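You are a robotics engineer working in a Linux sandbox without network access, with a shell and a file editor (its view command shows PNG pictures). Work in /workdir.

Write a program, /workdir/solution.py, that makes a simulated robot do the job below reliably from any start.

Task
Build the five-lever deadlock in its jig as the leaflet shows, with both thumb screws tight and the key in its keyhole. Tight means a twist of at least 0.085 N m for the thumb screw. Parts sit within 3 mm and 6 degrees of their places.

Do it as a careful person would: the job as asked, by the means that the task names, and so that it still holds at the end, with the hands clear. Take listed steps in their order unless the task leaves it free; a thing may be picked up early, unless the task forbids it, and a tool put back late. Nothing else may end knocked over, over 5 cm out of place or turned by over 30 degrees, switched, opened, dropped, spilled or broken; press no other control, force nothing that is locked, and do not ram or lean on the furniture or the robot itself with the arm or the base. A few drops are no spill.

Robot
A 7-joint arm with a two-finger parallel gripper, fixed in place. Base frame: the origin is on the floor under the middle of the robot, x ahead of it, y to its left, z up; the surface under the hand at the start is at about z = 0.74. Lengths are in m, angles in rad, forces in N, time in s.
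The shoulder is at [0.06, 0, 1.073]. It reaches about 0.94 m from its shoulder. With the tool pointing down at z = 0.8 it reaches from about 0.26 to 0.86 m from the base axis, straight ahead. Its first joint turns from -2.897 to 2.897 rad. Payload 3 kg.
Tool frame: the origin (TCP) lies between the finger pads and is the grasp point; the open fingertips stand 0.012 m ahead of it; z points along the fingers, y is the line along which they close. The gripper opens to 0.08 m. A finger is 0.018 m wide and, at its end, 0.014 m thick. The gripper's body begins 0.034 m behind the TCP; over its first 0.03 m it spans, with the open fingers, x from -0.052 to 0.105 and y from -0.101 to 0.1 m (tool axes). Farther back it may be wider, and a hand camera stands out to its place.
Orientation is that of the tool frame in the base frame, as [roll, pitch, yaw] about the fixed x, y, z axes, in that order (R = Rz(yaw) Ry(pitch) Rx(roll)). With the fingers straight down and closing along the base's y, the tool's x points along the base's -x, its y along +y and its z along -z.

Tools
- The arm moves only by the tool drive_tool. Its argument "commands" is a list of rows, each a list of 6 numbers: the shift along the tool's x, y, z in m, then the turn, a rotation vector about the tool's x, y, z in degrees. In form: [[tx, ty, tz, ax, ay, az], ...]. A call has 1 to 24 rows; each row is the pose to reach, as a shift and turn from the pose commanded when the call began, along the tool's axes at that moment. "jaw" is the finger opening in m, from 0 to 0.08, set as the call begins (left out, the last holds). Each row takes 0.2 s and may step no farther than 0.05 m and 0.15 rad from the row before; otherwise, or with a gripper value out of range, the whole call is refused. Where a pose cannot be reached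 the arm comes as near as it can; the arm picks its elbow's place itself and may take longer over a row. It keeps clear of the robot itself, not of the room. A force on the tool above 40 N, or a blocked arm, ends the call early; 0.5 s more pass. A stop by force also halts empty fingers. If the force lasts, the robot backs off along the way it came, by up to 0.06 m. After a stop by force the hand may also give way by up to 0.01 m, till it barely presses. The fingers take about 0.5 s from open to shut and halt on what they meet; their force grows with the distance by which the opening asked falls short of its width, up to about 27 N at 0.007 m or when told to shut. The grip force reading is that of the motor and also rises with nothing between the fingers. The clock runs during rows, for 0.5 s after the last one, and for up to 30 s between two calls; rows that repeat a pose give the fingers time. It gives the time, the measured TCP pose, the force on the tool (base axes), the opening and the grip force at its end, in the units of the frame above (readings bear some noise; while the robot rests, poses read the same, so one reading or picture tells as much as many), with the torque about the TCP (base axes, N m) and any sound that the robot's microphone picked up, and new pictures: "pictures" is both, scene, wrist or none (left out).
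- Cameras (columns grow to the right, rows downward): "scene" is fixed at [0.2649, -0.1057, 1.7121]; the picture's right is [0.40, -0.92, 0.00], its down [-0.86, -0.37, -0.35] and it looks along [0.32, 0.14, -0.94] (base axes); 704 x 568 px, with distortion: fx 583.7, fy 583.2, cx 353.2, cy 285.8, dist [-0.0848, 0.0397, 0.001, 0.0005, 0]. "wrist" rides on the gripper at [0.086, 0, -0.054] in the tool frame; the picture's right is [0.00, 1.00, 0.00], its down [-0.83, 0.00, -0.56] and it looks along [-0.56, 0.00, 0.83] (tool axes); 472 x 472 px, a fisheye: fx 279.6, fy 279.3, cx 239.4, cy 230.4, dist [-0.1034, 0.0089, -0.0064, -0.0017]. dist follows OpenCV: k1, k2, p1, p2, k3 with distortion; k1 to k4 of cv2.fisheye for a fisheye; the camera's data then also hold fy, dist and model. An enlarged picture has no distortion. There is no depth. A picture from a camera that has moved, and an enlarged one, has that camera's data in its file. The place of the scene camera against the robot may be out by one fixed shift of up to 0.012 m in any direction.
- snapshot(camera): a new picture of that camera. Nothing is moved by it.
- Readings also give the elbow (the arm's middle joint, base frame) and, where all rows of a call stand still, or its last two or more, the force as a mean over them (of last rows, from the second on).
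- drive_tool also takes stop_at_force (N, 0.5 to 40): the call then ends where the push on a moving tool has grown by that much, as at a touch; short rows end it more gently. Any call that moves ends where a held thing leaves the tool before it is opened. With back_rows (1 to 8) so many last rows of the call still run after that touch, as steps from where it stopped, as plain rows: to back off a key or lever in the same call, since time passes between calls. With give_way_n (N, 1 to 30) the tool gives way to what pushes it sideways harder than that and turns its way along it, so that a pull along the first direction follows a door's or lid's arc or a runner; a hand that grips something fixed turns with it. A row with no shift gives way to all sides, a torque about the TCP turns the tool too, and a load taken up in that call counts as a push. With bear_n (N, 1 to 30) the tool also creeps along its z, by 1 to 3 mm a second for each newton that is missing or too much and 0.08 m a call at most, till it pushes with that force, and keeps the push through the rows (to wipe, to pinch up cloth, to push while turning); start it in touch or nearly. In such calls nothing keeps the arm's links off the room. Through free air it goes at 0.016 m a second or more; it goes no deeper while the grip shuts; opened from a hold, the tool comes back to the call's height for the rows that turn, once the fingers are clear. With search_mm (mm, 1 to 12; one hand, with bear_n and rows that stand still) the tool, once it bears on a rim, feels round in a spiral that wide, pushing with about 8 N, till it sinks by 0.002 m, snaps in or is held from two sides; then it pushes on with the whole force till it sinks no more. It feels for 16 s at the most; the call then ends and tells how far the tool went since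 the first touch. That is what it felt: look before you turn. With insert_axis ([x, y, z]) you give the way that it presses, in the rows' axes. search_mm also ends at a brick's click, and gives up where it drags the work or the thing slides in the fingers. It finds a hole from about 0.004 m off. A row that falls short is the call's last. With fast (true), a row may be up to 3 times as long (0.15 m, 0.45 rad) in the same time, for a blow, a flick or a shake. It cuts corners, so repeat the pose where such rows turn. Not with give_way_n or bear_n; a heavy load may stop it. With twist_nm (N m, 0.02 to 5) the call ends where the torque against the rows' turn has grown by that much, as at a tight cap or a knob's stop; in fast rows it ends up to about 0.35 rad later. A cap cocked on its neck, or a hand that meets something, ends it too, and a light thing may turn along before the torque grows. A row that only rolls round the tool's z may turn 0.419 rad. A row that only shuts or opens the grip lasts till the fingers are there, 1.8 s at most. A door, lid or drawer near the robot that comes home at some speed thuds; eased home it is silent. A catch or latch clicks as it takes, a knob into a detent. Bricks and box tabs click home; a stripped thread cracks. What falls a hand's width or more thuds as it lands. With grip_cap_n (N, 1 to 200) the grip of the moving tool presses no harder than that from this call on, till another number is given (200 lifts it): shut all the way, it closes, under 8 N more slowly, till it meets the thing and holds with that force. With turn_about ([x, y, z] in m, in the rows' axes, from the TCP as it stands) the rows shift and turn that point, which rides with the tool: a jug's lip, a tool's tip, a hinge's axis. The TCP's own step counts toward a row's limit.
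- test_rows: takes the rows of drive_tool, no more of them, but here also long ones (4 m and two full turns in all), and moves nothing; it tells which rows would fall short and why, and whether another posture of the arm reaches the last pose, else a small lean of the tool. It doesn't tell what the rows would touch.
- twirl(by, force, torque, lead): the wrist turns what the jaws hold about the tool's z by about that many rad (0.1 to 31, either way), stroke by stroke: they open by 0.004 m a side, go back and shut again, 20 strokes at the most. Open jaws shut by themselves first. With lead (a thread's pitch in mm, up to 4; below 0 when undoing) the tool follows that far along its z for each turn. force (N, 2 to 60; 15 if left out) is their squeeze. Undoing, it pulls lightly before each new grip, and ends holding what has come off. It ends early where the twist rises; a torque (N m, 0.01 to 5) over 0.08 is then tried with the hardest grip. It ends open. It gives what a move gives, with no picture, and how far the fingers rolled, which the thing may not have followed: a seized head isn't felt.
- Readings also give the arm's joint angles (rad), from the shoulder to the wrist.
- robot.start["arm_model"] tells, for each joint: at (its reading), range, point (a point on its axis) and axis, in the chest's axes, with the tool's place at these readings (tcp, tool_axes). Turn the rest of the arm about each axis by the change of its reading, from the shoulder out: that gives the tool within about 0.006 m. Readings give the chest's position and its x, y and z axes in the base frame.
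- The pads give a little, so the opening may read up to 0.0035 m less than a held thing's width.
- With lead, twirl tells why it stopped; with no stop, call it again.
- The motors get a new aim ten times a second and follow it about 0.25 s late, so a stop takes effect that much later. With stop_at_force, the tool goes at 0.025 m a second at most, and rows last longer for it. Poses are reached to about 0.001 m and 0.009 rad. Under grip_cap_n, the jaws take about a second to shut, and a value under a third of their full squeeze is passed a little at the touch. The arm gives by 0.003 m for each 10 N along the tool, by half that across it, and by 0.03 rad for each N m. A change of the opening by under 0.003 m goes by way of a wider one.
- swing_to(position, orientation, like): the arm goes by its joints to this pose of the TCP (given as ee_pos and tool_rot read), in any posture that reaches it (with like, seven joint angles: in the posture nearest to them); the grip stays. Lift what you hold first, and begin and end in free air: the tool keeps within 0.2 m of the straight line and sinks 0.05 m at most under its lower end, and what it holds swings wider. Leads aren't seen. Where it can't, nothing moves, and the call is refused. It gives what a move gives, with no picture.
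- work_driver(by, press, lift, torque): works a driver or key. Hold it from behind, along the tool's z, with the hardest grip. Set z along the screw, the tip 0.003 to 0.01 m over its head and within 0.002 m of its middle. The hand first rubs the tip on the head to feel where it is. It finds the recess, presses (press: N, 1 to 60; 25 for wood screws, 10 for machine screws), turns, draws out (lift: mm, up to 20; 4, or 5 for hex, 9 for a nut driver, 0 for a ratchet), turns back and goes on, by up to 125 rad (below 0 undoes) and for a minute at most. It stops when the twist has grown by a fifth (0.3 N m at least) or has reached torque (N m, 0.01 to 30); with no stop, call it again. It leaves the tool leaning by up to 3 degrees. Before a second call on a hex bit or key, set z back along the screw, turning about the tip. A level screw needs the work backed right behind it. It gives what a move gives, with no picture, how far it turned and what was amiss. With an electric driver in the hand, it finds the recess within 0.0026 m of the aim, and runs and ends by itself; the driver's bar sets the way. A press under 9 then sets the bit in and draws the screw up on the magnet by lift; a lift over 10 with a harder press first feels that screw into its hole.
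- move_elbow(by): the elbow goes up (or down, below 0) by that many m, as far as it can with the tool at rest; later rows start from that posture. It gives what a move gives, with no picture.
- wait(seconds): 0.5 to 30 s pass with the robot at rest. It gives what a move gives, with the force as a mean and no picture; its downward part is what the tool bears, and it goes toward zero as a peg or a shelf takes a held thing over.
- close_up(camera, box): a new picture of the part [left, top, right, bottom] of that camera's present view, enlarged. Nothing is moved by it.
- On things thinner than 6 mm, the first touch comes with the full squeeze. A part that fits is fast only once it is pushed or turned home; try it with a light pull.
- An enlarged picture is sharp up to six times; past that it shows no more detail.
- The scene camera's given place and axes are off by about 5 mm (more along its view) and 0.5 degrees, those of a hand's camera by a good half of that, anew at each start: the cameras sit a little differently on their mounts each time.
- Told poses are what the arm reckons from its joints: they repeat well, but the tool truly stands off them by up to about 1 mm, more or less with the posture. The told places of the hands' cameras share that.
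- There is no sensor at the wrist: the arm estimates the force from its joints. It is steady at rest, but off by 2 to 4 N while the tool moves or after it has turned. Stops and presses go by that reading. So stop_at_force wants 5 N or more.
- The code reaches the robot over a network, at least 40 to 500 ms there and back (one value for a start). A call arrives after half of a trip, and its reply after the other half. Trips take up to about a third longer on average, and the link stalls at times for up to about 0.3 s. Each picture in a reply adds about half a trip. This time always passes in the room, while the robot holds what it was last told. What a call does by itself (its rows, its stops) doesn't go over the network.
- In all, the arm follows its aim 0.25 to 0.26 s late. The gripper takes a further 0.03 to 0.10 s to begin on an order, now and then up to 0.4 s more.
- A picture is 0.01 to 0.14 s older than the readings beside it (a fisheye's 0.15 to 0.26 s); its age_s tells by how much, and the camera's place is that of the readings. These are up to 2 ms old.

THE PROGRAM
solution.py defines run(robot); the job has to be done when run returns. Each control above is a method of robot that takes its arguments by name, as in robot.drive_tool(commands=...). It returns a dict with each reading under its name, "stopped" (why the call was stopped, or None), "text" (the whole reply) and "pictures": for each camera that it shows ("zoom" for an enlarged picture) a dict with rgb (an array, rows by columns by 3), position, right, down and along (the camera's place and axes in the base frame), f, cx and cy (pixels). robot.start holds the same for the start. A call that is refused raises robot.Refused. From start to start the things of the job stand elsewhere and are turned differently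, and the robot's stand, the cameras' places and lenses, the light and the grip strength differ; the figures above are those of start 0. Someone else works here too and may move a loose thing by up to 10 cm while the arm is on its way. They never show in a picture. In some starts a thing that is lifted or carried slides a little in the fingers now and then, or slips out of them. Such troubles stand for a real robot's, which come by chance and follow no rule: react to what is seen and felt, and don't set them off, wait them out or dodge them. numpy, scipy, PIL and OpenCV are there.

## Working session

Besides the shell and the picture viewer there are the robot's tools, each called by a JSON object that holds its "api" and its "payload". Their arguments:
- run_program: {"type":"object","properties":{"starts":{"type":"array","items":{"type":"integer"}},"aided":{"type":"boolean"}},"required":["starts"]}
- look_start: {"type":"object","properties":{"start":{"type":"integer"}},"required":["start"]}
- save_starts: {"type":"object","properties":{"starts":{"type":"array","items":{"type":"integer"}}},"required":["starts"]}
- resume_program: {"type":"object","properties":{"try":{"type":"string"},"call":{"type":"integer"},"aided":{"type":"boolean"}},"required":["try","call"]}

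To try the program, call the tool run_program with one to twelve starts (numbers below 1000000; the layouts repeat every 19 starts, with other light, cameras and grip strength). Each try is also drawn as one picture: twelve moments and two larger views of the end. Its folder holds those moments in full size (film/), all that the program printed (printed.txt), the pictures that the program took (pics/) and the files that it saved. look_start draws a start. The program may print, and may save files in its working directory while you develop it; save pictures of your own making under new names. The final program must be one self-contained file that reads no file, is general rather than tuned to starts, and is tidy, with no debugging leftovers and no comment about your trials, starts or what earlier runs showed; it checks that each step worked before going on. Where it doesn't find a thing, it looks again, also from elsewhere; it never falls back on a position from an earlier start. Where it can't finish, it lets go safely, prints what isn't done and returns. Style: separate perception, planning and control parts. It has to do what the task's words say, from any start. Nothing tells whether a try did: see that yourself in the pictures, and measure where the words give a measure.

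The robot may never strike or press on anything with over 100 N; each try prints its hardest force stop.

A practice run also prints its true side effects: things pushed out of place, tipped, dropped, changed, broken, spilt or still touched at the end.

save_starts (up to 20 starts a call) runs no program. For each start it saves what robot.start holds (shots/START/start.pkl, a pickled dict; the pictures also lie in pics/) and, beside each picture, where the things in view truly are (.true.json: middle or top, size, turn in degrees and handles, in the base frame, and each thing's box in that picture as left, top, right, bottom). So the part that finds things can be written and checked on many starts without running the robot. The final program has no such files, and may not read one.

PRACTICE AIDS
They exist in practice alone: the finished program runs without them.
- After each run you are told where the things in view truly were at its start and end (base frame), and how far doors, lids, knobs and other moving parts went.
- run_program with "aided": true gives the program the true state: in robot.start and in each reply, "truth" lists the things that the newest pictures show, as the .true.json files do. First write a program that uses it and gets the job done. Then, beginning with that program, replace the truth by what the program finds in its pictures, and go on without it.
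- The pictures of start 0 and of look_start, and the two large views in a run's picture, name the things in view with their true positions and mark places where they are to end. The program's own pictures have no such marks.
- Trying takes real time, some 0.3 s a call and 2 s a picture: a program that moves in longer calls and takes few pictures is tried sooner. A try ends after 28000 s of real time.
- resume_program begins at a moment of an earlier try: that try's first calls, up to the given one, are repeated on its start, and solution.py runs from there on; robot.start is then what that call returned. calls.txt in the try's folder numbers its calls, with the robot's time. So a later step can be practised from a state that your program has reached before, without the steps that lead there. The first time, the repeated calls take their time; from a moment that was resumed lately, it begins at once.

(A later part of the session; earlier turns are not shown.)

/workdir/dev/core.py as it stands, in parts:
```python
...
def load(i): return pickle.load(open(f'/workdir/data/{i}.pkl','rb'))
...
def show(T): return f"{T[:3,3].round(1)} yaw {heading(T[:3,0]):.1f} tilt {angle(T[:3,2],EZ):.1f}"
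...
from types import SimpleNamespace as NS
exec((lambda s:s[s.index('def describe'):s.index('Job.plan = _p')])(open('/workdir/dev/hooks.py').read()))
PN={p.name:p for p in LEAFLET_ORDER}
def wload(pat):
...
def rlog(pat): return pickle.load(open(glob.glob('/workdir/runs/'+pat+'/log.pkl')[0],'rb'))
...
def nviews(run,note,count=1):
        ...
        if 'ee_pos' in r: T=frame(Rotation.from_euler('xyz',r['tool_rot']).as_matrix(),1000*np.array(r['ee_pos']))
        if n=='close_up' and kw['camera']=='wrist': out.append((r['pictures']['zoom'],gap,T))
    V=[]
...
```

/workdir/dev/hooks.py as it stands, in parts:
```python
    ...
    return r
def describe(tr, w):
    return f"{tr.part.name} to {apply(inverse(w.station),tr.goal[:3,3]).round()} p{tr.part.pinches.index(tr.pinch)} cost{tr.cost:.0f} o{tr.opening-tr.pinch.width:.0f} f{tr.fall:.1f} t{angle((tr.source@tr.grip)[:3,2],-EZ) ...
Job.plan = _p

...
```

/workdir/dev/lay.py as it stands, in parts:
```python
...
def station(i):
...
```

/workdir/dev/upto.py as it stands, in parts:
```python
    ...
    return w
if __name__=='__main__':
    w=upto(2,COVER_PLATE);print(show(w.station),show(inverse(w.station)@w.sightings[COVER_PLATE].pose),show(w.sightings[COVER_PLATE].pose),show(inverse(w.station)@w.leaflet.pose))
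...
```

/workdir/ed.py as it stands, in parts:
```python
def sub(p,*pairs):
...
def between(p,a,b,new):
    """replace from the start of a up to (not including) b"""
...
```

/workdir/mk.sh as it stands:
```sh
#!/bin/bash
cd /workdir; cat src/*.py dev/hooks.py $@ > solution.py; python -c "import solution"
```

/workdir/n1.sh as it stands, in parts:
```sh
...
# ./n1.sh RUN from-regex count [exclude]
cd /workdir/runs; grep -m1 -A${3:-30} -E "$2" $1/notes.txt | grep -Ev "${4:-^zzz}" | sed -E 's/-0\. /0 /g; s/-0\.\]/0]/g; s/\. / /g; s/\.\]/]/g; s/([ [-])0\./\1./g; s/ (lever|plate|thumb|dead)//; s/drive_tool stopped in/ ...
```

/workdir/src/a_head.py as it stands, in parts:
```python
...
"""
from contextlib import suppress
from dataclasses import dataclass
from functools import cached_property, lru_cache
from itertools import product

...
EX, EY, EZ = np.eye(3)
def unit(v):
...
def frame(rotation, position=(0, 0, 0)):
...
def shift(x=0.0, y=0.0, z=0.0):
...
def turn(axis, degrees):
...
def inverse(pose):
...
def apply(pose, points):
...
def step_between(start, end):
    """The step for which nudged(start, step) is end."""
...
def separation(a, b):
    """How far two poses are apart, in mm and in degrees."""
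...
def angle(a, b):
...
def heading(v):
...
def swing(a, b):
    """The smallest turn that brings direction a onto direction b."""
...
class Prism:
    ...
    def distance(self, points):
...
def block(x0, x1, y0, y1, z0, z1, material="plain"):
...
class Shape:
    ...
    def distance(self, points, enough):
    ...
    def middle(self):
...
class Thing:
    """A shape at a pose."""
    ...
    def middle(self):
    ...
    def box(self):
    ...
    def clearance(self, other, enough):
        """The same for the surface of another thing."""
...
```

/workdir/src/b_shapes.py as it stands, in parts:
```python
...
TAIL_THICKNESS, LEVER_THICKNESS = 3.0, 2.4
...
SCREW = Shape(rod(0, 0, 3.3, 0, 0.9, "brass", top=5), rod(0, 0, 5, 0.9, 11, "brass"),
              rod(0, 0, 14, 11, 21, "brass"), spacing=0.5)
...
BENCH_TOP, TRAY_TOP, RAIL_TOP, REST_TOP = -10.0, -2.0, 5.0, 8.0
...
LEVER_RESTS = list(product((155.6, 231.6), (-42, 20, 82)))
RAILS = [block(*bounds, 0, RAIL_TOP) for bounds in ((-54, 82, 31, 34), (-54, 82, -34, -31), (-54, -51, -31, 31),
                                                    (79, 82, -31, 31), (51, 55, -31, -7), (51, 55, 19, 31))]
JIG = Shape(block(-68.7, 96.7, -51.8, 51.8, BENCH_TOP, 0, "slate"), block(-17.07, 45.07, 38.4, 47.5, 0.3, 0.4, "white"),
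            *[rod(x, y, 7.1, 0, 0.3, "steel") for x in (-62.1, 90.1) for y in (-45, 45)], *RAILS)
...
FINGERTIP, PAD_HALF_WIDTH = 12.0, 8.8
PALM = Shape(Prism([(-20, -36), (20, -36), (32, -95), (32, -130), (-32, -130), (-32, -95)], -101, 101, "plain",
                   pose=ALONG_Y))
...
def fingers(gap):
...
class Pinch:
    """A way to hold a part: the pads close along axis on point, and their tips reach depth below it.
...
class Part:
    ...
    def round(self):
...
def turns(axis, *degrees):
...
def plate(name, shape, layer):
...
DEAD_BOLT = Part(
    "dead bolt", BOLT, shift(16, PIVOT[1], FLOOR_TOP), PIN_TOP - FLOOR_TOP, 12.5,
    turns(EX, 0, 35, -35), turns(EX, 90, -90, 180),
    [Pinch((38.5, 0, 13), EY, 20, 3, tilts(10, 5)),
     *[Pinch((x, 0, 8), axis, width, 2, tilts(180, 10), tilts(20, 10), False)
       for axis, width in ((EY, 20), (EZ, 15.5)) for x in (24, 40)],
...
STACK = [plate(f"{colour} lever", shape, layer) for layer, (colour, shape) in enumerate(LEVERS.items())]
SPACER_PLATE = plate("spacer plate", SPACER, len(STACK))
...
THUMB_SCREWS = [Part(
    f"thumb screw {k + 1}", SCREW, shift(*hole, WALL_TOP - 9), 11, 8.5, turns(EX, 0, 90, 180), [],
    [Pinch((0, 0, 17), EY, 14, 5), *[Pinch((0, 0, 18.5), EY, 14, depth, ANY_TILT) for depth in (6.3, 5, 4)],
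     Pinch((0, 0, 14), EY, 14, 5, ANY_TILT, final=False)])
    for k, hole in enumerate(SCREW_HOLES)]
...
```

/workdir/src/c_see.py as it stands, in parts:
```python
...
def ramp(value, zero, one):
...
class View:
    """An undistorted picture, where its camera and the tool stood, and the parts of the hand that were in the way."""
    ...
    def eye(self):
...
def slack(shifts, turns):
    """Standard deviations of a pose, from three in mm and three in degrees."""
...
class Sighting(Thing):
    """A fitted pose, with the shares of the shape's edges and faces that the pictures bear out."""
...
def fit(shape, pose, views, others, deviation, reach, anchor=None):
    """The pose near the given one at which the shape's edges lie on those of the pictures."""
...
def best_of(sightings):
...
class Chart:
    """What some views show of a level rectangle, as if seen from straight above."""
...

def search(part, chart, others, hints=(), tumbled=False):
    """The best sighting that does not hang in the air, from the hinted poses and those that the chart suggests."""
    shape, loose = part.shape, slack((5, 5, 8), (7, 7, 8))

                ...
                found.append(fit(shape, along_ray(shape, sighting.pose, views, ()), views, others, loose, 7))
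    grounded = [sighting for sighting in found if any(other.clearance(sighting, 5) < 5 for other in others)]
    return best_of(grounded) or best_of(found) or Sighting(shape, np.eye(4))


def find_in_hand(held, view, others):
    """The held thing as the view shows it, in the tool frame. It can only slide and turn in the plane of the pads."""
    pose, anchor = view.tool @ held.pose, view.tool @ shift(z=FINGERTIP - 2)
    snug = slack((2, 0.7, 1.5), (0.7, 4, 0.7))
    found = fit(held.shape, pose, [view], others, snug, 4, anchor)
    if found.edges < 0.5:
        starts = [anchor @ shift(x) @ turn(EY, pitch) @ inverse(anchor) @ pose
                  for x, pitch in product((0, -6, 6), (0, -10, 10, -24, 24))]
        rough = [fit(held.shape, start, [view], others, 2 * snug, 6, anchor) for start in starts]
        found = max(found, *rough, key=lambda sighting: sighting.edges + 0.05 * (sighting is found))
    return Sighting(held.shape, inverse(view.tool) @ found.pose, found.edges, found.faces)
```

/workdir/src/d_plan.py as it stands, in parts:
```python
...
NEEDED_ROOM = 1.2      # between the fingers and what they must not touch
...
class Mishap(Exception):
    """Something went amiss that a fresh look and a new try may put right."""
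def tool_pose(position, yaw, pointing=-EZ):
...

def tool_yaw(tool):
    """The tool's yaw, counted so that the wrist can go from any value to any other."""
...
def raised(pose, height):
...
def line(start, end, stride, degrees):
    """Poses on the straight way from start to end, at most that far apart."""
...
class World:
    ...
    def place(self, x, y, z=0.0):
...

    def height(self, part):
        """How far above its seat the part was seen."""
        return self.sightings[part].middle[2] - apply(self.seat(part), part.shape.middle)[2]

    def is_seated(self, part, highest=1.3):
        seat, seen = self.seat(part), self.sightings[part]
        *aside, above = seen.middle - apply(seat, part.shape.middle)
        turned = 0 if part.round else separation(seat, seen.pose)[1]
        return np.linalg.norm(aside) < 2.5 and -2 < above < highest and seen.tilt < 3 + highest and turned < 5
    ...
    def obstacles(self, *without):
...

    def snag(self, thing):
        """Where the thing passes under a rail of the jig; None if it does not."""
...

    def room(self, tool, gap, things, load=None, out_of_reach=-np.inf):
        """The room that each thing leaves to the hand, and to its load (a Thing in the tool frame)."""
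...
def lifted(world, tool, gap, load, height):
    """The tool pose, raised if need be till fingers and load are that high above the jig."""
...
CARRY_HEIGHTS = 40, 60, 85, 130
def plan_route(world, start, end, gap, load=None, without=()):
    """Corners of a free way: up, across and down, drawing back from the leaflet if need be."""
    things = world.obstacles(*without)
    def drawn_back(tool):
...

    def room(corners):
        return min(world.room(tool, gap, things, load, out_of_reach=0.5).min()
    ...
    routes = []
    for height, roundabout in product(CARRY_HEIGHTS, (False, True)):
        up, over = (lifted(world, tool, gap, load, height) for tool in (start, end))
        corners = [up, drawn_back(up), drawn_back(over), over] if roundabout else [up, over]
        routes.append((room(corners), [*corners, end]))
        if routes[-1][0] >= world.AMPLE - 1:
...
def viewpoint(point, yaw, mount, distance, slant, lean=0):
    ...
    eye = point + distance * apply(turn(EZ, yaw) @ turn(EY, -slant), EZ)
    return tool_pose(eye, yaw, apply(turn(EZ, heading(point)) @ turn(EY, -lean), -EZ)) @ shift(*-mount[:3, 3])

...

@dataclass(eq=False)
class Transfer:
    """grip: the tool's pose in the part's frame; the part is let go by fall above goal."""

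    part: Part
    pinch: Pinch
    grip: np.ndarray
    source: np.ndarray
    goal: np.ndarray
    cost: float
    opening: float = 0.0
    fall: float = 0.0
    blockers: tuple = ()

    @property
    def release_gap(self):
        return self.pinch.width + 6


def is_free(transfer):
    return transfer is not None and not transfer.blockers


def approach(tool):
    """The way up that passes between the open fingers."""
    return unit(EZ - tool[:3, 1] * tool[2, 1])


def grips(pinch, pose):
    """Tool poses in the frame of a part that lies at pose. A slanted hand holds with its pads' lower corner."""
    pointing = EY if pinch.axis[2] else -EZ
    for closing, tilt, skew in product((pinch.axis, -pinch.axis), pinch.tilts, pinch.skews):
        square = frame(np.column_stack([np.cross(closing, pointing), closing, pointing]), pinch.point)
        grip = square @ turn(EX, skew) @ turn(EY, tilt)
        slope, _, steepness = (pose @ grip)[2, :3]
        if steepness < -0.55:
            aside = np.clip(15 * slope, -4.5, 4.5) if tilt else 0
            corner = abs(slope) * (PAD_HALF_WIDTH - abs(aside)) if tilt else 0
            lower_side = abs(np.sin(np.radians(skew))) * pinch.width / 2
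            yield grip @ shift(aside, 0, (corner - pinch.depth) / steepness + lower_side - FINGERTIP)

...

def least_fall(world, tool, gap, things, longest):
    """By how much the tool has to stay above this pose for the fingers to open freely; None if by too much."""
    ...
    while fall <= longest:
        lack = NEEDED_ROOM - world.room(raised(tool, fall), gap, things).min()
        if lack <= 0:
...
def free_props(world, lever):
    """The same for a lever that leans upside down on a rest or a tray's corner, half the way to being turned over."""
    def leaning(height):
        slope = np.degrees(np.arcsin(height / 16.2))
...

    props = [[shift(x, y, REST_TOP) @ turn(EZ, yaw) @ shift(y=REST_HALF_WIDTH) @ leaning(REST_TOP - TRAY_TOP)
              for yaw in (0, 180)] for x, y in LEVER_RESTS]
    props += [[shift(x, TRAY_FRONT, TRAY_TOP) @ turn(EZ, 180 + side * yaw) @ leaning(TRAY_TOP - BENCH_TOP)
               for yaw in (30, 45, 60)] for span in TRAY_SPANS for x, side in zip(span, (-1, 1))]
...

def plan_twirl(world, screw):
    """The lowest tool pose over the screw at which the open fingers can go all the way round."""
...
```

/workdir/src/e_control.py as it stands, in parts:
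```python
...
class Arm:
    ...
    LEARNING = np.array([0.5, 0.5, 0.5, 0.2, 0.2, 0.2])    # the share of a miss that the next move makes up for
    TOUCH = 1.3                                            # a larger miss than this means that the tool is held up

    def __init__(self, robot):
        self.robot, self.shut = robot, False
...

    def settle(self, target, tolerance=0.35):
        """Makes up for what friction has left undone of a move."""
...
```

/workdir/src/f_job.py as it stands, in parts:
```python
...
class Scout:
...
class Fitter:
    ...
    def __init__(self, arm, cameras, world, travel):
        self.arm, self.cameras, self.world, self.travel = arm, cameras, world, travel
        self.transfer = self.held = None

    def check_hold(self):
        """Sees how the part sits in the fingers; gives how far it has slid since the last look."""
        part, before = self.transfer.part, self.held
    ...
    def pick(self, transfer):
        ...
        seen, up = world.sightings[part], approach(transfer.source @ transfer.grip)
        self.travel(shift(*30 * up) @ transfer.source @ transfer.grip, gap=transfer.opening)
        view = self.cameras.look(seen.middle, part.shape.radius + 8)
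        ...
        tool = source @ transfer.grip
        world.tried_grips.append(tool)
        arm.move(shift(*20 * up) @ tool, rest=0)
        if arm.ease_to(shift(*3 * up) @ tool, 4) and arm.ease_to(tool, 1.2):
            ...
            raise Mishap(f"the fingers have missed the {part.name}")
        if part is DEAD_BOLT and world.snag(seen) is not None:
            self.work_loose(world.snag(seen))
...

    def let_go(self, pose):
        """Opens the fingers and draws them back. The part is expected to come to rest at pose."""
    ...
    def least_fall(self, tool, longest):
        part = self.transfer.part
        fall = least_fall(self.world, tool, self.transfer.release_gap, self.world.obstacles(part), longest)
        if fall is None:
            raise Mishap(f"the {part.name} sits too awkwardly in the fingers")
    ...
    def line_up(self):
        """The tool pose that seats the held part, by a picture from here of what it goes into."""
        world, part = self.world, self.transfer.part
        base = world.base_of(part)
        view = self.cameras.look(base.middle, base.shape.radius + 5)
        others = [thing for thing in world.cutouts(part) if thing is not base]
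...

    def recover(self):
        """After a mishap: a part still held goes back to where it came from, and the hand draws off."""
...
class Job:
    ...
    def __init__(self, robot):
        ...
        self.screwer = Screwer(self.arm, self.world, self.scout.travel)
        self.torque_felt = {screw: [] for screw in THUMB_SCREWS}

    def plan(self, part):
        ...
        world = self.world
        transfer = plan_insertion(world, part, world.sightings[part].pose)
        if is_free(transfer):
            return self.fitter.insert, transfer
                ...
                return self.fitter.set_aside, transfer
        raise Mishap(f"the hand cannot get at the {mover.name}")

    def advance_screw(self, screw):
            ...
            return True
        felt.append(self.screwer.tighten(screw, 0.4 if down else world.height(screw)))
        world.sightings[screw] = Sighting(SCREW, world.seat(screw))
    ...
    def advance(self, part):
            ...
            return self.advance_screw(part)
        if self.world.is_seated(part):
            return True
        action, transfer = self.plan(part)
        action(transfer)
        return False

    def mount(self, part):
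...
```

View /workdir/pics/a.png

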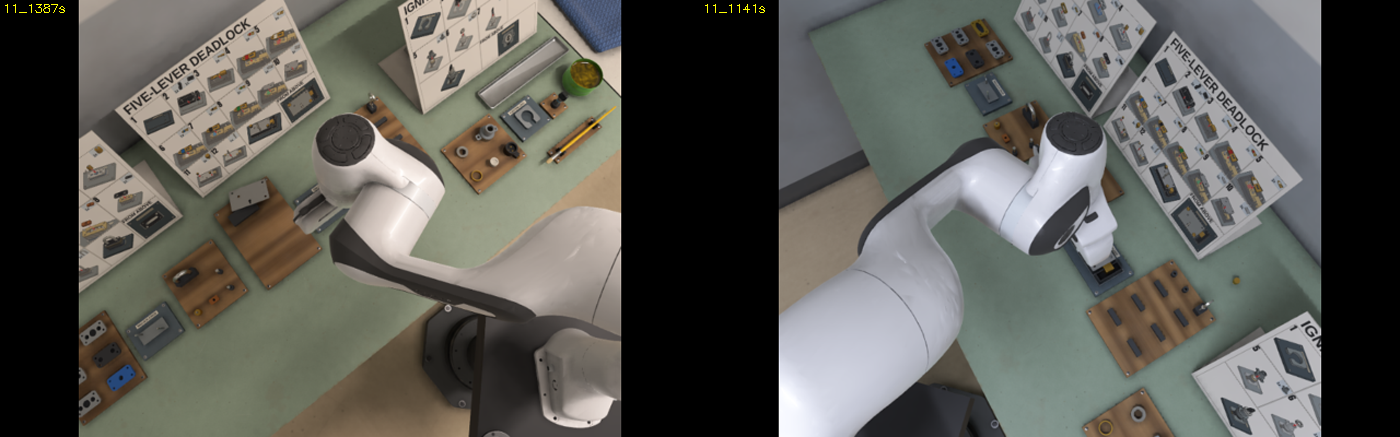

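```bash
cd /workdir/dev; cat > t.py <<'E'
from core import *
w,part=wload('022_start1/w160*'); s=nviews('022_start1',160)[0].tool
tr=plan_insertion(w,part,w.sightings[part].pose); t=tr.source@tr.grip; e=shift(*30*approach(t))@t
names=['neigh','leaf','bench','jig','trays','leaf2']+[p.name for p in w.sightings]
f=lambda r:'IK' if r[0]==-np.inf else {names[k]:round(float(r[k]),1) for k in np.flatnonzero(r<0.4)}
I=inverse(w.station); print(apply(I,s[:3,3]),tool_yaw(s)-w.facing,angle(s[:3,2],-EZ))
for h in (85,130):
    up,over=(lifted(w,x,28,None,h) for x in (s,e))
    for x in line(up,over,20,10): print(h,apply(I,x[:3,3]).round(),round(tool_yaw(x)-w.facing),f(w.room(x,28,w.obstacles(),out_of_reach=.5)))
print([show(I@c) for c in plan_route(w,s,e,28)])
E
python t.py 2>&1 | tail -25; cat r1.txt r2.txt
```

```text
85 [213. 227. 110.] -23 {}
85 [215. 228. 109.] -15 {}
85 [218. 230. 107.] -8 {}
85 [221. 232. 106.] -1 {}
85 [223. 234. 104.] 7 {'neigh': -6.2}
85 [226. 236. 103.] 14 {'neigh': -3.3}
85 [229. 237. 101.] 21 {}
85 [231. 239. 100.] 29 {}
130 [207. 223. 149.] -37 {}
130 [210. 225. 148.] -30 {}
130 [213. 227. 148.] -23 {}
130 [215. 228. 147.] -15 {}
130 [218. 230. 147.] -8 {}
130 [221. 232. 146.] -1 {}
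130 [223. 234. 146.] 7 {'neigh': -4.8}
130 [226. 236. 145.] 14 {}
130 [229. 237. 145.] 21 {}
130 [231. 239. 145.] 29 {}
Traceback (most recent call last):
  File "/workdir/dev/t.py", line 10, in <module>
    print([show(I@c) for c in plan_route(w,s,e,28)])
                              ~~~~~~~~~~^^^^^^^^^^
  File "/workdir/src/d_plan.py", line 193, in plan_route
    raise Mishap("there is no free way for the hand")
core.Mishap: there is no free way for the hand
```

```bash
cd /workdir/runs; for d in 01[5-9]_* 02[0-2]_*; do [ -f $d/notes.txt ] && grep -v "survey" $d/notes.txt | grep -B1 -A4 "STOPPED.*left the tool" | awk -v d=$d '/STOPPED/{printf "%s: %s | %s row %s", d, prev, $2, $8; f=1} {prev=$2" "$3" "$4" "$5} f&&/inspect/{last=$0} /^--/{print " ->" last; f=0; last=""} END{if(f) print " ->" last}'; done | grep -v -E "start(52|56|14|18):" | sed -E 's/_start/:/; s/[0-9]+ c[0-9]+ inspect//; s/ (lever|plate|thumb|dead)//g; s/ f[01]\.[0-9]+//' | cut -c1-150; cat ../dev/r?.txt
```

```text
017:22: c394 in hand cover | c395 row 5: -> cover e0.87 [-149.8 77.4 6.2] y0.1 t14.9
018:22: c49 in hand cover | c55 row 2: -> cover e0.80 [-173.5 -181.4 -9.7] y0.6 t0.1
018:22: c75 in hand cover | c76 row 11: -> cover e0.74 [-135.2 -141.5 -9.6] y0.8 t0.3
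019:0: c48 gripped err[0.3 0.1 | c49 row 7: -> lock case e0.66 [-7.5 -165.7 -9.9] y-175.1 t0.1
019:1: c49 gripped err[-0.4 -0.2 | c50 row 7: -> lock case e0.68 [-91.3 -186.8 -9.3] y-153.9 t0.2
019:1: c294 hover black | c305 row 3: -> black e0.80 [230. -130.2 -8.] y129.5 t9.9
019:1: c397 hover spacer | c407 row 3: -> spacer e0.72 [127.7 61.7 -1.8] y-1.4 t0.8
020:1: c50 in hand lock | c51 row 7: -> lock case e0.68 [-90.9 -190. -9.7] y-150.8 t0.1
020:1: c108 in hand bolt | c109 row 12: -> bolt keep e0.64 [55.5 85.3 -10.] y112.8 t0.3
020:1: c325 in hand black | c326 row 7: -> black e0.80 [212.3 -77. 0.4] y8.1 t179.4
020:12: c545 in hand | c546 row 17: -> screw 1 e0.49 [-27.4 156.3 -5.3] y-29.3 t82.8
020:4: c324 in hand black | c325 row 8: -> black e0.82 [168.7 -48.4 10.3] y36.2 t14.5
020:9: c756 in hand | c757 row 15: -> screw 1 e0.53 [-28.4 -68.5 -14.3] y43.0 t12.6
022:45: c380 gripped err[-0.3 0. | c381 row 7: -> green e0.80 [134.4 19.8 8.1] y-1.1 t0.6
022:45: c404 in hand green | c405 row 9: -> green e0.84 [93.9 16. 1.5] y-2.3 t9.1
022:46: c161 in hand | c162 row 12: -> bolt e0.66 [-16. 101.6 -10.2] y149.9 t0.0
022:46: c486 in hand spacer | c487 row 12:022_start46: c495 hover spacer | c510 row 4: -> spacer e0.30 [69.4 49. -15.9] y128.0 t36.7
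022:46: c635 in hand cover | c636 row 5: -> cover e0.63 [-147.2 131.5 3.6] y-18.9 t17.7
022:48: c198 MISHAP the | c200 row 2: -> bolt e0.71 [-1.3 171.4 -10.2] y-118.3 t0.0
022:54: c82 gripped err[0.3 -0.1 | c83 row 7: -> lock case e0.63 [-184.5 -0.5 -2.2] y97.7 t0.1
022:54: c183 in hand | c184 row 8: -> bolt e0.63 [-67.6 -93.3 -0.6] y11.4 t89.7
022:54: c248 MISHAP the | c249 row 13: -> bolt e0.65 [-90.9 -75.3 -1.3] y-3.9 t10.5
022:55: c432 gripped err[-0.5 0.6 | c433 row 7: -> black e0.71 [210.5 -48. 7.9] y4.4 t0.9
The lock is built.
022_start40 788 788 87
```

```bash
cd /workdir; cat ed.py; cat > e.py <<'E'
from ed import *
# ---- perception
sub('c_see', '''    """The best sighting that does not hang in the air, from the hinted poses and those that the chart suggests."""''',
'''    """The best sighting, from the hinted poses and those that the chart suggests."""''',
'''    grounded = [sighting for sighting in found if any(other.clearance(sighting, 5) < 5 for other in others)]
    return best_of(grounded) or best_of(found) or Sighting(shape, np.eye(4))
''', '''    return max(found, key=lambda sighting: sighting.quality * plausibility(sighting, others),
               default=Sighting(shape, np.eye(4)))
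''',
'''def search(part''', '''def plausibility(thing, others):
    """1 for a thing that rests on the others, less if it hangs in the air or is sunk in them."""
    room = min(other.clearance(thing, 6) for other in others)
    return 0.3 + 0.7 * min(ramp(room, 6, 4), ramp(room, -4.5, -2))


def search(part''')
s=open('src/c_see.py').read()
s=s[:s.index('def find_in_hand')]+'''def find_in_hand(held, view, others):
    """The held thing as the view shows it, in the tool frame.

    It can only slide and turn in the plane of the pads. One view tells little of a slide along
    its line of sight, so that is believed only if it comes with a slide across the line.
    """
    pose, pads = view.tool @ held.pose, view.tool @ shift(z=FINGERTIP - 2)
    sight = pads @ swing(EZ, apply(inverse(pads), view.eye) * (-1, 0, -1))
    snug = slack((2, 0.7, 1.5), (0.7, 4, 0.7))

    def credit(sighting):
        across, _, along = abs(apply(inverse(sight) @ sighting.pose @ inverse(pose), pads[:3, 3]))
        return sighting.edges - 0.08 * max(along - 2 * across, 0) - 0.005 * across

    found = [fit(held.shape, pose, [view], others, slack((0.7, 0.7, 0.05), (0.5, 1.2, 0.7)), 2, sight),
             fit(held.shape, pose, [view], others, snug, 4, pads)]
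    if max(map(credit, found)) < 0.5:
        starts = [pads @ shift(x) @ turn(EY, pitch) @ inverse(pads) @ pose
                  for x, pitch in product((0, -6, 6), (0, -10, 10, -24, 24))]
        found += [fit(held.shape, start, [view], others, 2 * snug, 6, pads) for start in starts]
    best = max(found, key=credit)
    return Sighting(held.shape, inverse(view.tool) @ best.pose, best.edges, best.faces)
'''
open('src/c_see.py','w').write(s)
E
PYTHONPATH=. python e.py; cd dev; cat r?.txt; cat > reg.py <<'E'
from core import *
def cases(run):
    L=rlog(run)[1]; T=lambda t:Thing(eval(t[0]),t[1])
    def V(v):
        k,pose,bc,tool,gap=v; return View(L[k][2]['pictures']['zoom'],pose,bc,tool,(Thing(fingers(gap),tool),Thing(PALM,tool)))
    for c in pickle.load(open(f'/workdir/runs/{run}/cases.pkl','rb')):
        if c[0]=='hand': yield 'hand',c[1][0],c[2][0],(lambda c=c:(T(c[1]),V(c[2]),[T(t) for t in c[3]])),c[4]
        else: yield ('inspect' if c[4] else 'search'),c[1],c[2][0][-1][0],(lambda c=c:(PN[c[1]],Chart([V(v) for v in c[2][0]],c[2][1],c[2][2],[T(t) for t in c[2][3]]),[T(t) for t in c[3]],c[4],c[5])),c[6]
def hand(run):
    out=[]
    for kind,name,k,args,old in cases(run):
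        if kind!='hand': continue
        a=args(); r=find_in_hand(*a); P=np.array([0,0,10.])
        d=lambda p:np.r_[apply(p@inverse(a[0].pose),P)[[0,2]]-[0,10],np.degrees(step_between(a[0].pose,p)[4])]
        if np.abs(d(r.pose)-d(old[0]))[:2].max()>.8 or abs(d(r.pose)[2]-d(old[0])[2])>1.5 or np.abs(d(r.pose)[:2]).max()>1.2: out.append(f"{run[9:]} {k} {name[:12]} {d(old[0]).round(1)}{old[1]:.2f} {d(r.pose).round(1)}{r.edges:.2f}")
    return out
def srch(run):
    out=[]
    for kind,name,k,args,old in cases(run):
        if kind=='hand' or (len(sys.argv)>2 and sys.argv[2] not in name+kind): continue
        a=args(); r=search(*a); o=Thing(r.shape,old[0]); J=inverse(a[2][0].pose)
        if np.linalg.norm(o.middle-r.middle)>2 or abs(o.tilt-r.tilt)>5 or plausibility(r,a[2])<.8: out.append(f"{run[9:]} {k} {kind} {name[:13]} {apply(J,o.middle).round()}t{o.tilt:.0f} {old[1]:.2f} {apply(J,r.middle).round()}t{r.tilt:.0f} {r.edges:.2f} p{plausibility(r,a[2]):.1f}")
    return out
if __name__=='__main__':
    from multiprocessing import Pool
    for o in Pool(2).imap(eval(sys.argv[1]),[f.split('/')[-2] for f in sorted(glob.glob('/workdir/runs/*/cases.pkl'))]):
        for l in o: print(' '.join(l.split()).replace('[ ','[').replace('. ',' '))
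E
sleep 240; cat r?.txt; python reg.py hand
```

```text
def sub(p,*pairs):
    p='/workdir/src/'+p+'.py' if '/' not in p else p
    s=open(p).read()
    for a,b in zip(pairs[::2],pairs[1::2]):
        assert s.count(a)==1,(s.count(a),a)
        s=s.replace(a,b)
    open(p,'w').write(s)
def between(p,a,b,new):
    """replace from the start of a up to (not including) b"""
    p='/workdir/src/'+p+'.py';s=open(p).read();assert s.count(a)==1,(s.count(a),a)
    i=s.index(a);j=s.index(b,i+1) if b else len(s)
    open(p,'w').write(s[:i]+new+s[j:])
The lock is built.
022_start40 788 788 87
The lock is built.
022_start45 810 810 92
The lock is built.
022_start53 839 839 124
The lock is built.
022_start40 788 788 87
The lock is built.
022_start45 810 810 92
Stopped: the blue lever cannot be found.
Not fitted: blue lever, black lever, green lever, spacer plate, cover plate, thumb screw 1, thumb screw 2, key.
022_start48 418 418 70
022_start49 347 348 49
The lock is built.
022_start53 839 839 124
The lock is built.
022_start55 871 871 97
40 150 BOLT [-1.2 2.6 -14.3]0.69 [-1.2 2.6 -14.3]0.69
45 166 BOLT [1.6 -2 1 ]0.60 [0 0 -0.]0.58
45 178 BOLT [0.8 -0.8 0.4]0.56 [-0.1 -0.1 0.1]0.55
45 318 LEVERS["blac [0.9 -0.6 0.2]0.79 [0 0 -0.4]0.74
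45 777 KEY [1.1 -0.4 -1.6]0.64 [-0 -0 -0.2]0.64
48 85 CASE [0.1 3.9 -0.2]0.60 [0.1 3.9 -0.2]0.60
49 151 BOLT [1.3 -0.1 -0.3]0.59 [0.5 0.6 -0.6]0.59
53 189 BOLT [1.9 -1 0.5]0.70 [0.5 0.7 -0.4]0.67
53 204 BOLT [-0.3 1.1 -0.6]0.63 [-0 -0 0.1]0.63
53 690 KEY [1.4 0.5 -4.7]0.65 [-0.2 -0.2 -0.7]0.66
53 702 KEY [1.3 0 -2.8]0.70 [-0 -0 0.]0.70
53 777 KEY [-0 0.2 -3.1]0.63 [-0 -0 0.4]0.68
55 454 LEVERS["blac [1.2 -0.1 -0.1]0.77 [1.2 -0.1 -0.1]0.77
55 736 SCREW [-1.1 0.5 -2.5]0.69 [-0.1 -0.1 -0.8]0.68
55 738 SCREW [1.1 -0.6 1.8]0.75 [0.1 0.1 0.5]0.72
55 845 KEY [0.8 -1.4 0.3]0.65 [0.8 -1.4 0.3]0.65
```

```bash
cd /workdir; cat > e.py <<'E'
from ed import *
sub('b_shapes', 'Pinch((38.5, 0, 13), EY, 20, 3', 'Pinch((39.5, 0, 13), EY, 20, 3',
'''RAILS = [block(*bounds, 0, RAIL_TOP) for bounds in ((-54, 82, 31, 34), (-54, 82, -34, -31), (-54, -51, -31, 31),
                                                    (79, 82, -31, 31), (51, 55, -31, -7), (51, 55, 19, 31))]
''','''RAILS = [block(*bounds, 0, RAIL_TOP) for bounds in ((-54, 82, 31, 34), (-54, 82, -34, -31), (-54, -51, -31, 31),
                                                    (79, 82, -31, 31), (51, 55, -31, -7), (51, 55, 19, 31))]
''')
between('d_plan', '    def snag(self', '    def room(self', '')
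sub('d_plan', '''    def height(self, part):
        """How far above its seat the part was seen."""
        return self.sightings[part].middle[2] - apply(self.seat(part), part.shape.middle)[2]

    def is_seated(self, part, highest=1.3):
        seat, seen = self.seat(part), self.sightings[part]
        *aside, above = seen.middle - apply(seat, part.shape.middle)
''', '''    def offset(self, part):
        """How far from its seat the part was seen, in the seat's axes."""
        return apply(inverse(self.seat(part)), self.sightings[part].middle) - part.shape.middle

    def hangs_on_pivot(self, plate):
        off = inverse(self.seat(plate)) @ self.sightings[plate].pose
        return np.linalg.norm(off[:2, 3]) < 2 and off[2, 3] < plate.fall and separation(off, np.eye(4))[1] < 25

    def is_seated(self, part, highest=1.3):
        seat, seen = self.seat(part), self.sightings[part]
        *aside, above = self.offset(part)
''',
'''    def room(corners):''', '''    def drawn_in(tool):
        return shift(*-35 * np.sign(apply(inverse(world.station), tool[:3, 3])[0]) * world.station[:3, 0]) @ tool

    def room(corners):''',
'''    for height, roundabout in product(CARRY_HEIGHTS, (False, True)):
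        up, over = (lifted(world, tool, gap, load, height) for tool in (start, end))
        corners = [up, drawn_back(up), drawn_back(over), over] if roundabout else [up, over]
''', '''    for height, detours in product(CARRY_HEIGHTS, ([], [drawn_back], [drawn_in, drawn_back])):
        up, over = (lifted(world, tool, gap, load, height) for tool in (start, end))
        corners = [up, *[detour(up) for detour in detours], *[detour(over) for detour in detours[::-1]], over]
''',
'drawing back from the leaflet if need be', 'drawing back from the leaflets if need be',
'''def least_fall(world, tool, gap, things, longest):''', '''def least_fall(world, tool, gap, things, longest, out_of_reach=-np.inf):''',
'''world.room(raised(tool, fall), gap, things).min()''', '''world.room(raised(tool, fall), gap, things, out_of_reach=out_of_reach).min()''',
'''def plan_twirl(''', '''@dataclass(eq=False)
class Push:
    """The shut fingers go through the tool poses of path, which should bring the part to goal."""

    part: Part
    path: list
    goal: np.ndarray


def fingertips_at(point, yaw, pointing=-EZ):
    """The tool pose with the shut fingertips over the point and their lowest corner level with it."""
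    tool = tool_pose(point, yaw, pointing) @ shift(z=-FINGERTIP)
    return raised(tool, point[2] - Thing(fingers(0), tool).bottom)


def plan_throw(world):
    """Slides the bolt out by its stump, which the levers' gates take only at the full throw."""
    seat, behind_stump = world.seat(DEAD_BOLT), -6 - PAD_HALF_WIDTH
    stations = np.linspace(world.offset(DEAD_BOLT)[0] - 3, 0.8, 4)[[0, 1, 2, 3, 3]]
    return Push(DEAD_BOLT, [fingertips_at(apply(seat, (behind_stump + x, -5, 8)), world.facing + 90) for x in stations],
                seat)


def plan_press(world, plate):
    """Wiggles a plate that hangs on its pins down to its seat."""
    seat, spot = world.seat(plate), (21, 0, LEVER_THICKNESS)
    start, end = apply(world.sightings[plate].pose, spot) + 4 * EZ, apply(seat, spot) - 1.5 * EZ
    points = np.linspace(start, end, int((start[2] - end[2]) / 1.2) + 3)
    points[1:-1] += np.outer(1.5 * (-1) ** np.arange(len(points) - 2), seat[:3, 1])
    return Push(plate, [fingertips_at(point, world.facing + 90) for point in points], seat)


def plan_sweep(world, part):
    """Pushes a part that cannot be gripped toward the robot or, failing that, some other free way; or gives None."""
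    seen, things = world.sightings[part], world.obstacles(part)
    outward, base = heading(seen.middle), np.r_[seen.middle[:2], seen.bottom]
    hull = apply(seen.pose, part.shape.hull)
    feet = hull[hull[:, 2] < seen.bottom + 1.5] + 2 * EZ
    for swerve in (0, 30, -30, 60, -60, 90, -90, 120, -120, 150, -150, 180):
        way = -turn(EZ, world.facing + 30 * round((outward - world.facing) / 30) + swerve)[:3, 0]
        length = next((s - 5 for s in range(5, 50, 5) if min(t.distance(feet + s * way, 1) for t in things) < 0), 45)
        for lean, yaw in product((0, 15, 30, 45), (0, 90, 45, -45)) if length >= 10 else ():
            tool = fingertips_at(base, heading(-way) + yaw, apply(turn(EZ, outward) @ turn(EY, -lean), -EZ))
            back = next(s for s in range(0, 200, 2) if all(
                seen.clearance(Thing(fingers(0), shift(*up * EZ - s * way) @ tool), 3) >= 3 for up in (0, 10, 20)))
            tools = [shift(*(s - back) * way) @ tool for s in range(0, length + 5, 4)]
            if None is least_fall(world, tools[0], 0, things, seen.box[1][2] - seen.bottom):
                continue
            falls = [least_fall(world, tool, 0, things, 12) for tool in tools]
            path = [raised(tool, fall - NEEDED_ROOM - 0.3) for tool, fall in zip(tools, falls[:[*falls, None].index(None)])]
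            if len(path) > 3 and seen.clearance(Thing(fingers(0), path[2]), 1) < 0.3:
                return Push(part, path, shift(*4 * (len(path) - 2) * way) @ seen.pose)
    return None


def plan_twirl(''')
sub('e_control', '''    def settle(self''', '''    def push_along(self, path):
        """Goes through these poses till something resists firmly, then takes the push off."""
        for pose in path:
            self.drive([pose])
            self.aim = pose
            if separation(self.pose, pose)[0] > self.FIRM:
                break
        self.drive([shift(*2 * unit(path[0][:3, 3] - path[-1][:3, 3])) @ self.pose])

    def settle(self''',
'''means that the tool is held up
''', '''means that the tool is held up
    FIRM = 6.0                                             # and with this one it pushes with about 12 N
''')
between('f_job', '        if part is DEAD_BOLT and world.snag', '    def let_go', '''        self.try_lightly(up)
        arm.move(shift(*20 * up) @ arm.aim, stride=6, rest=2)
        self.check_hold()

    def try_lightly(self, up):
        """Begins the lift with a light pull, and lets go of a part that does not come along."""
        arm, part, start = self.arm, self.transfer.part, self.arm.pose
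        arm.move(shift(*6 * up) @ start, stride=3.5)
        if separation(arm.pose, start)[0] < 1.8:
            self.refusals[part] += 1
            arm.aim = shift(*6 * up) @ start
            arm.move(start)
            self.let_go(self.transfer.source)
            raise (Mishap if self.refusals[part] < 3 else Trouble)(f"the {part.name} is stuck fast")

''')
sub('f_job', '''        self.transfer = self.held = None

    def check_hold''', '''        self.transfer = self.held = None
        self.refusals = Counter()

    def check_hold''',
'''        world.tried_grips.append(tool)
''', '',
'''        self.travel(shift(*30 * up)''', '''        world.tried_grips.append(transfer.source @ transfer.grip)
        self.travel(shift(*30 * up)''',
'''        part = self.transfer.part
        fall = least_fall(self.world, tool, self.transfer.release_gap, self.world.obstacles(part), longest)
''', '''        world, part = self.world, self.transfer.part
        fall = least_fall(world, tool, self.transfer.release_gap, world.obstacles(part), longest, world.AMPLE)
''',
'''    def recover(self):''', '''    def push(self, push):
        arm = self.arm
        self.travel(raised(push.path[0], 20), gap=1)
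        arm.ease_to(push.path[0], 4)
        if separation(arm.pose, push.path[0])[0] > 3:
            raise Mishap(f"the fingers cannot get at the {push.part.name}")
        arm.push_along(push.path)
        self.world.sightings[push.part] = Sighting(push.part.shape, push.goal)
        arm.move(raised(arm.aim, 30), stride=8, rest=0)

    def recover(self):''',
'''        transfer = plan_insertion(world, part, world.sightings[part].pose)
''', '''        if part in (*STACK, SPACER_PLATE) and world.hangs_on_pivot(part) and self.presses[part] < 3:
            self.presses[part] += 1
            return self.fitter.push, plan_press(world, part)
        transfer = plan_insertion(world, part, world.sightings[part].pose)
''',
'''        raise Mishap(f"the hand cannot get at the {mover.name}")
''', '''        sweep = plan_sweep(world, mover)
        if not sweep:
            raise Mishap(f"the hand cannot get at the {mover.name}")
        return self.fitter.push, sweep
''',
'''        self.torque_felt = {screw: [] for screw in THUMB_SCREWS}
''', '''        self.torque_felt, self.presses = {screw: [] for screw in THUMB_SCREWS}, Counter()
''',
'world.height(screw)', 'world.offset(screw)[2]',
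'''        if self.world.is_seated(part):
            return True
        action, transfer = self.plan(part)
        action(transfer)
        return False
''', '''        if not self.world.is_seated(part):
            action, plan = self.plan(part)
            action(plan)
        elif part is DEAD_BOLT and self.world.offset(part)[0] < -0.6:
            self.fitter.push(plan_throw(self.world))
        else:
            return True
        return False
''')
sub('a_head', 'from contextlib', 'from collections import Counter\nfrom contextlib')
sub('/workdir/dev/hooks.py', '''def describe(tr, w):
''', '''def describe(tr, w):
    if isinstance(tr, Push): return f"push {tr.part.name} {apply(inverse(w.station),tr.path[0][:3,3]).round()} to {apply(inverse(w.station),tr.path[-1][:3,3]).round()} t{angle(tr.path[0][:3,2],-EZ):.0f} y{tool_yaw(tr.path[0])-w.facing:.0f}"
''')
E
PYTHONPATH=. python e.py; cd dev; cat > t.py <<'E'
from core import *
w,part=wload('022_start1/w160*'); s=nviews('022_start1',160)[0].tool
tr=plan_insertion(w,part,w.sightings[part].pose); t=tr.source@tr.grip; e=shift(*30*approach(t))@t;I=inverse(w.station)
print([apply(I,c[:3,3]).round() for c in plan_route(w,s,e,28)])
print([apply(I,c[:3,3]).round() for c in plan_route(w,e,raised(tr.goal,19)@tr.grip,13,Thing(SCREW,inverse(tr.grip)),[part])])
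for p in ('022_start46/w184*','022_start46/w169*','022_start40/w040*','022_start1/w160*','022_start54/w240*'):
    w,part=wload(p); t=time.time(); s=plan_sweep(w,part); print(p,s and describe(s,w),time.time()-t)
w,part=wload('022_start48/w107*'); print(w.hangs_on_pivot(part)); 
for s in plan_press(w,part),plan_throw(w): print(describe(s,w),len(s.path),min(w.room(t,1,w.obstacles(*STACK,DEAD_BOLT)).min() for t in s.path))
E
python t.py; cat r?.txt | grep 022
```

```text
[array([205., 221., 115.]), array([170., 221., 115.]), array([170.,   0., 115.]), array([170.,   0., 100.]), array([196., 239., 100.]), array([231., 239., 100.]), array([231., 239.,  45.])]
[array([231., 239., 112.]), array([196., 239., 112.]), array([170.,   0., 112.]), array([ 40., -20., 112.]), array([  5., -20., 112.]), array([ 40., -20., 112.]), array([ 40., -20.,  58.])]
022_start46/w184* push cover plate [-84.  93.  12.] to [-111.  109.   14.] t15 y-30 5.79370903968811
022_start46/w169* push cover plate [-242.   87.   25.] to [-194.   87.   26.] t45 y180 1.155388593673706
022_start40/w040* push dead bolt [-19. 146.   6.] to [-29. 152.   6.] t15 y-30 1.8231470584869385
022_start1/w160* push thumb screw 2 [207. 221.   6.] to [218. 227.   6.] t15 y75 2.5988352298736572
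022_start54/w240* None 0.027180910110473633
True
push blue lever [-6.  6. 35.] to [-6.  6. 23.] t0 y90 12 4.92
push dead bolt [-4.  1. 23.] to [ 1.  1. 22.] t0 y90 5 6.0
022_start40 788 788 87
022_start45 810 810 92
022_start48 418 418 70
022_start49 347 348 49
022_start53 839 839 124
022_start55 871 871 97
```

```bash
cd /workdir; cat > e.py <<'E'
from ed import *
between('d_plan', 'def plan_sweep', 'def plan_twirl', '''def plan_drag(world, part):
    """Bears on a part that cannot be gripped and drags it toward the robot, or some other free way; or gives None."""
    seen, things = world.sightings[part], world.obstacles(part)
    outward, top = heading(seen.middle), np.r_[seen.middle[:2], seen.box[1][2]]
    hull = apply(seen.pose, part.shape.hull)
    feet = hull[hull[:, 2] < seen.bottom + 1.5] + 2 * EZ
    ways = sorted((world.station @ attitude for attitude in turns(EZ, *range(0, 360, 30))),
                  key=lambda way: way[:3, 0] @ seen.middle)
    tools = [fingertips_at(top, outward + yaw, leaning(outward, lean))
             for lean, yaw in product((0, 15, 30, 45), (0, 90, 45, -45))]
    for _ in range(5):
        tools = [raised(tool, -seen.clearance(Thing(fingers(0), tool), 5)) for tool in tools]
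    for way, tool in product([way[:3, 0] for way in ways[:12 if np.linalg.norm(top[:2]) < 760 else 5]], tools):
        path = list(takewhile(
            lambda step: min(thing.distance(apply(step, feet), 1) for thing in things) > 0
            and world.room(step @ tool, 0, things).min() > 0.5, [shift(*s * way) for s in range(0, 50, 4)]))
        if len(path) > 3:
            return Push(part, [raised(tool, 3), tool, *[step @ raised(tool, -3) for step in path]], path[-1] @ seen.pose)
    return None


''')
between('d_plan', 'def fingertips_at', 'def plan_throw', '''def fingertips_at(point, yaw, pointing=-EZ):
    """The tool pose at which the shut fingers stand on the point."""
    tool = tool_pose(point, yaw, pointing)
    corners = apply(tool, fingers(0).corners)
    return shift(*point - corners[corners[:, 2] < corners[:, 2].min() + 0.1].mean(0)) @ tool


''')
sub('d_plan', "shift(*-35 * np.sign(apply(inverse(world.station), tool[:3, 3])[0]) * world.station[:3, 0]) @ tool",
"frame(tool[:3, :3], world.place(*apply(inverse(world.station), tool[:3, 3]) * (0.85, 1, 1)))",
"tool_pose(eye, yaw, apply(turn(EZ, heading(point)) @ turn(EY, -lean), -EZ))", "tool_pose(eye, yaw, leaning(heading(point), lean))",
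'''def tool_yaw(''', '''def leaning(bearing, degrees):
    """The direction that is so many degrees off straight down, toward that bearing."""
    return apply(turn(EZ, bearing) @ turn(EY, -degrees), -EZ)


def tool_yaw(''',
"    def leaning(height):", "    def propped(height):", "@ leaning(REST_TOP", "@ propped(REST_TOP", "@ leaning(TRAY_TOP", "@ propped(TRAY_TOP")
sub('a_head', 'import product', 'import product, takewhile')
sub('f_job', '''        sweep = plan_sweep(world, mover)
        if not sweep:''', '''        drag = plan_drag(world, mover)
        if not drag:''', 'push, sweep', 'push, drag')
E
PYTHONPATH=. python e.py; cd dev; sed -i 's/plan_sweep/plan_drag/' t.py; python t.py | tail -8; cd ..; cat > dev/u10.py <<'E'
_UNTIL = 10; Job.TRIES = 8
E
./rs.sh 022_start46 09 dev/u10.py; grep -E "^ *6(3[5-9]|4[0-2])" runs/022_start46/calls.txt | cut -c1-100
```

```text
022_start46/w184* None 0.7108099460601807
022_start46/w169* push cover plate [-178.   97.   28.] to [-154.   55.   22.] t30 y24 0.2038431167602539
022_start40/w040* None 0.22620892524719238
022_start1/w160* push thumb screw 2 [236. 246.  31.] to [236. 206.  25.] t30 y42 0.13367223739624023
022_start54/w240* None 0.3229818344116211
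True
push blue lever [-6.  6. 35.] to [-6.  6. 23.] t0 y90 12 4.92
push dead bolt [-4.  1. 23.] to [ 1.  1. 22.] t0 y90 5 6.0
runs/022_start46/s09_582.pkl
635 1085.6 s close_up
636 1087.4 s drive_tool
637 1089.2 s drive_tool
638 1090.9 s drive_tool
639 1094.6 s drive_tool
640 1094.9 s close_up
641 1099.2 s drive_tool
642 1099.4 s close_up
```

```bash
cd /workdir/dev; cat > t2.py <<'E'
from core import *
for p in ('022_start46/w184*','022_start40/w040*'):
    w,part=wload(p); seen=w.sightings[part]; names=['neigh','leaf','bench','jig','trays','leaf2']+[p.name for p in w.sightings if p is not part]
    f=lambda r:'IK' if r[0]==-np.inf else {names[k]:round(float(r[k])) for k in np.flatnonzero(r<.5)}
    outward, top = heading(seen.middle), np.r_[seen.middle[:2], seen.box[1][2]]; print(np.linalg.norm(top[:2]),outward-w.facing,show(inverse(w.station)@w.leaflet.pose))
    for lean in (15,30,45,55): print(lean,[f(w.room(fingertips_at(top, outward + yaw, leaning(outward, lean)),0,w.obstacles(part))) for yaw in (0,90,45,-45)])
    hull = apply(seen.pose, part.shape.hull); feet = hull[hull[:, 2] < seen.bottom + 1.5] + 2 * EZ
    print(apply(inverse(w.station),feet).mean(0),f(np.array([t.distance(feet,1) for t in w.obstacles(part)])))
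E
python t2.py
```

```text
899.5768814564653 21.197993658985894 [-35.7 215.2 -10. ] yaw 2.5 tilt 0.0
15 ['IK', 'IK', 'IK', 'IK']
30 [{}, 'IK', 'IK', 'IK']
45 [{'bench': -7, 'trays': -6}, {'bench': -1, 'trays': -7}, {}, {}]
55 ['IK', 'IK', 'IK', 'IK']
[-180.38  172.2    -7.15] {}
896.1301126197922 12.230028329680877 [-41.1 221.8 -10. ] yaw 2.1 tilt 0.0
15 ['IK', 'IK', 'IK', 'IK']
30 [{}, {}, {}, {}]
45 [{'bench': -19, 'jig': -6}, {'bench': -13, 'jig': -1, 'lock case': 0}, {'bench': -1, 'trays': -6}, {'bench': -1, 'trays': -7, 'cover plate': -3}]
55 [{'bench': -36, 'jig': -4, 'lock case': -4, 'thumb screw 1': -2}, {'bench': -29, 'jig': -8, 'lock case': -4, 'thumb screw 1': -3}, {'bench': -15, 'trays': -6, 'lock case': -2, 'thumb screw 1': -1}, 'IK']
[-55.82 170.19  -8.18] {'trays': -2}
```

```bash
cd /workdir; cat > e.py <<'E'
from ed import *
between('d_plan', 'def plan_drag', 'def plan_twirl', '''def free_run(thing, way, others, longest):
    """How far the thing can slide that way before its lowest part meets another."""
    hull = apply(thing.pose, thing.shape.hull)
    feet = hull[hull[:, 2] < thing.bottom + 1.5] + 2 * EZ
    room = np.array([min(other.distance(feet + s * way, 0.5) for other in others) for s in range(longest)])
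    return np.argmax([*room < room[0] - 0.5, True])


def plan_drag(world, part):
    """Bears on a part that cannot be gripped and drags it toward the robot, or some other free way; or gives None."""
    seen, things = world.sightings[part], world.obstacles(part)
    outward, top = heading(seen.middle), np.r_[seen.middle[:2], seen.box[1][2]]
    ways = sorted((leaning(world.facing + bearing, 90) for bearing in range(0, 360, 30)), key=top.dot)
    tools = [fingertips_at(top, outward + yaw, leaning(outward, lean))
             for lean, yaw in product((0, 15, 30, 38, 45), (0, 90, 45, -45))]
    for _ in range(5):
        tools = [raised(tool, -seen.clearance(Thing(fingers(0), tool), 5)) for tool in tools]
    for way in ways if np.linalg.norm(top[:2]) < 760 else ways[:5]:
        steps = [shift(*s * way) for s in range(0, free_run(seen, way, things, 50), 4)]
        for tool in tools if len(steps) > 3 else ():
            if all(world.room(pose, 0, things).min() > 0.5 for pose in (tool, steps[-1] @ raised(tool, 10))):
                path = [raised(tool, 3), tool, *[step @ raised(tool, -3) for step in steps]]
                return Push(part, path, steps[-1] @ seen.pose)
    return None


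''')
sub('a_head', ', takewhile', '')
E
PYTHONPATH=. python e.py; cd dev; python t.py | tail -8|head -5; cd ..; ./rs.sh 022_start46 09 dev/u10.py
```

```text
runs/022_start46/s09_582.pklTraceback (most recent call last):
  File "/workdir/dev/t.py", line 1, in <module>
    from core import *
  File "/workdir/dev/core.py", line 3, in <module>
    for _f in sorted(glob.glob('/workdir/src/*.py')): exec(compile(open(_f).read(),_f,'exec'))
                                                           ~~~~~~~^^^^^^^^^^^^^^^^^^^^^^^^^^^
  File "/workdir/src/d_plan.py", line 523
    return np.argmax([*room < room[0] - 0.5, True])
                            ^
SyntaxError: invalid syntax
Traceback (most recent call last):
  File "<string>", line 1, in <module>
    import solution
  File "/workdir/solution.py", line 1543
    return np.argmax([*room < room[0] - 0.5, True])
                            ^
SyntaxError: invalid syntax
```

{"api": "resume_program", "payload": {"try": "022_start46", "call": 641}}

```text
start 46: the program crashed; ended at 1099 s after 0 calls; force stops 0; side effects: none; picture: runs/028_start46/film.png
truly, at the start (base frame, m): lock case middle [0.183, 0.599, 0.753], turned -91.0 degrees; bolt keep middle [0.282, 0.5, 0.75], turned -150.0 degrees; dead bolt middle [0.436, 0.765, 0.753], turned 177.0 degrees; red lever middle [0.549, 0.48, 0.759], turned -45.0 degrees; white lever middle [0.447, 0.493, 0.759], turned -45.0 degrees; blue lever middle [0.593, 0.524, 0.759], turned -45.0 degrees; black lever middle [0.503, 0.435, 0.759], turned -46.0 degrees; green lever middle [0.496, 0.534, 0.759], turned -45.0 degrees; spacer plate middle [0.549, 0.595, 0.749], turned -47.0 degrees; cover plate middle [0.311, 0.821, 0.759], turned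 -46.0 degrees; lever key middle [0.631, 0.551, 0.784], turned -45.0 degrees; thumb screw middle [0.414, 0.632, 0.757], turned 135.0 degrees; thumb screw middle [0.463, 0.653, 0.75], turned -18.0 degrees
truly, at the end (base frame, m): lock case middle [0.371, 0.629, 0.763], turned -45.0 degrees; bolt keep middle [0.418, 0.581, 0.76], turned -45.0 degrees; dead bolt middle [0.386, 0.622, 0.761], turned -45.0 degrees; white lever middle [0.372, 0.638, 0.759], turned -47.0 degrees; blue lever middle [0.372, 0.638, 0.761], turned -47.0 degrees; black lever middle [0.372, 0.638, 0.764], turned -46.0 degrees; green lever middle [0.372, 0.638, 0.766], turned -46.0 degrees; spacer plate middle [0.371, 0.636, 0.769], turned -46.0 degrees; cover plate middle [0.358, 0.826, 0.755], turned -64.0 degrees; lever key middle [0.631, 0.551, 0.784], turned -45.0 degrees; thumb screw middle [0.361, 0.44, 0.747], turned 134.0 degrees; thumb screw middle [0.504, 0.659, 0.747], turned 171.0 degrees; rivet middle [0.162, 0.862, 0.765], turned -45.0 degrees; rivet middle [0.128, 0.828, 0.765], turned -45.0 degrees; shackle middle [0.138, 0.939, 0.78], turned -45.0 degrees; locking bar middle [0.094, 0.862, 0.76], turned -45.0 degrees
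Traceback (most recent call last):
  File "solution.py", line 1543
    return np.argmax([*room < room[0] - 0.5, True])
                            ^
SyntaxError: invalid syntax
```

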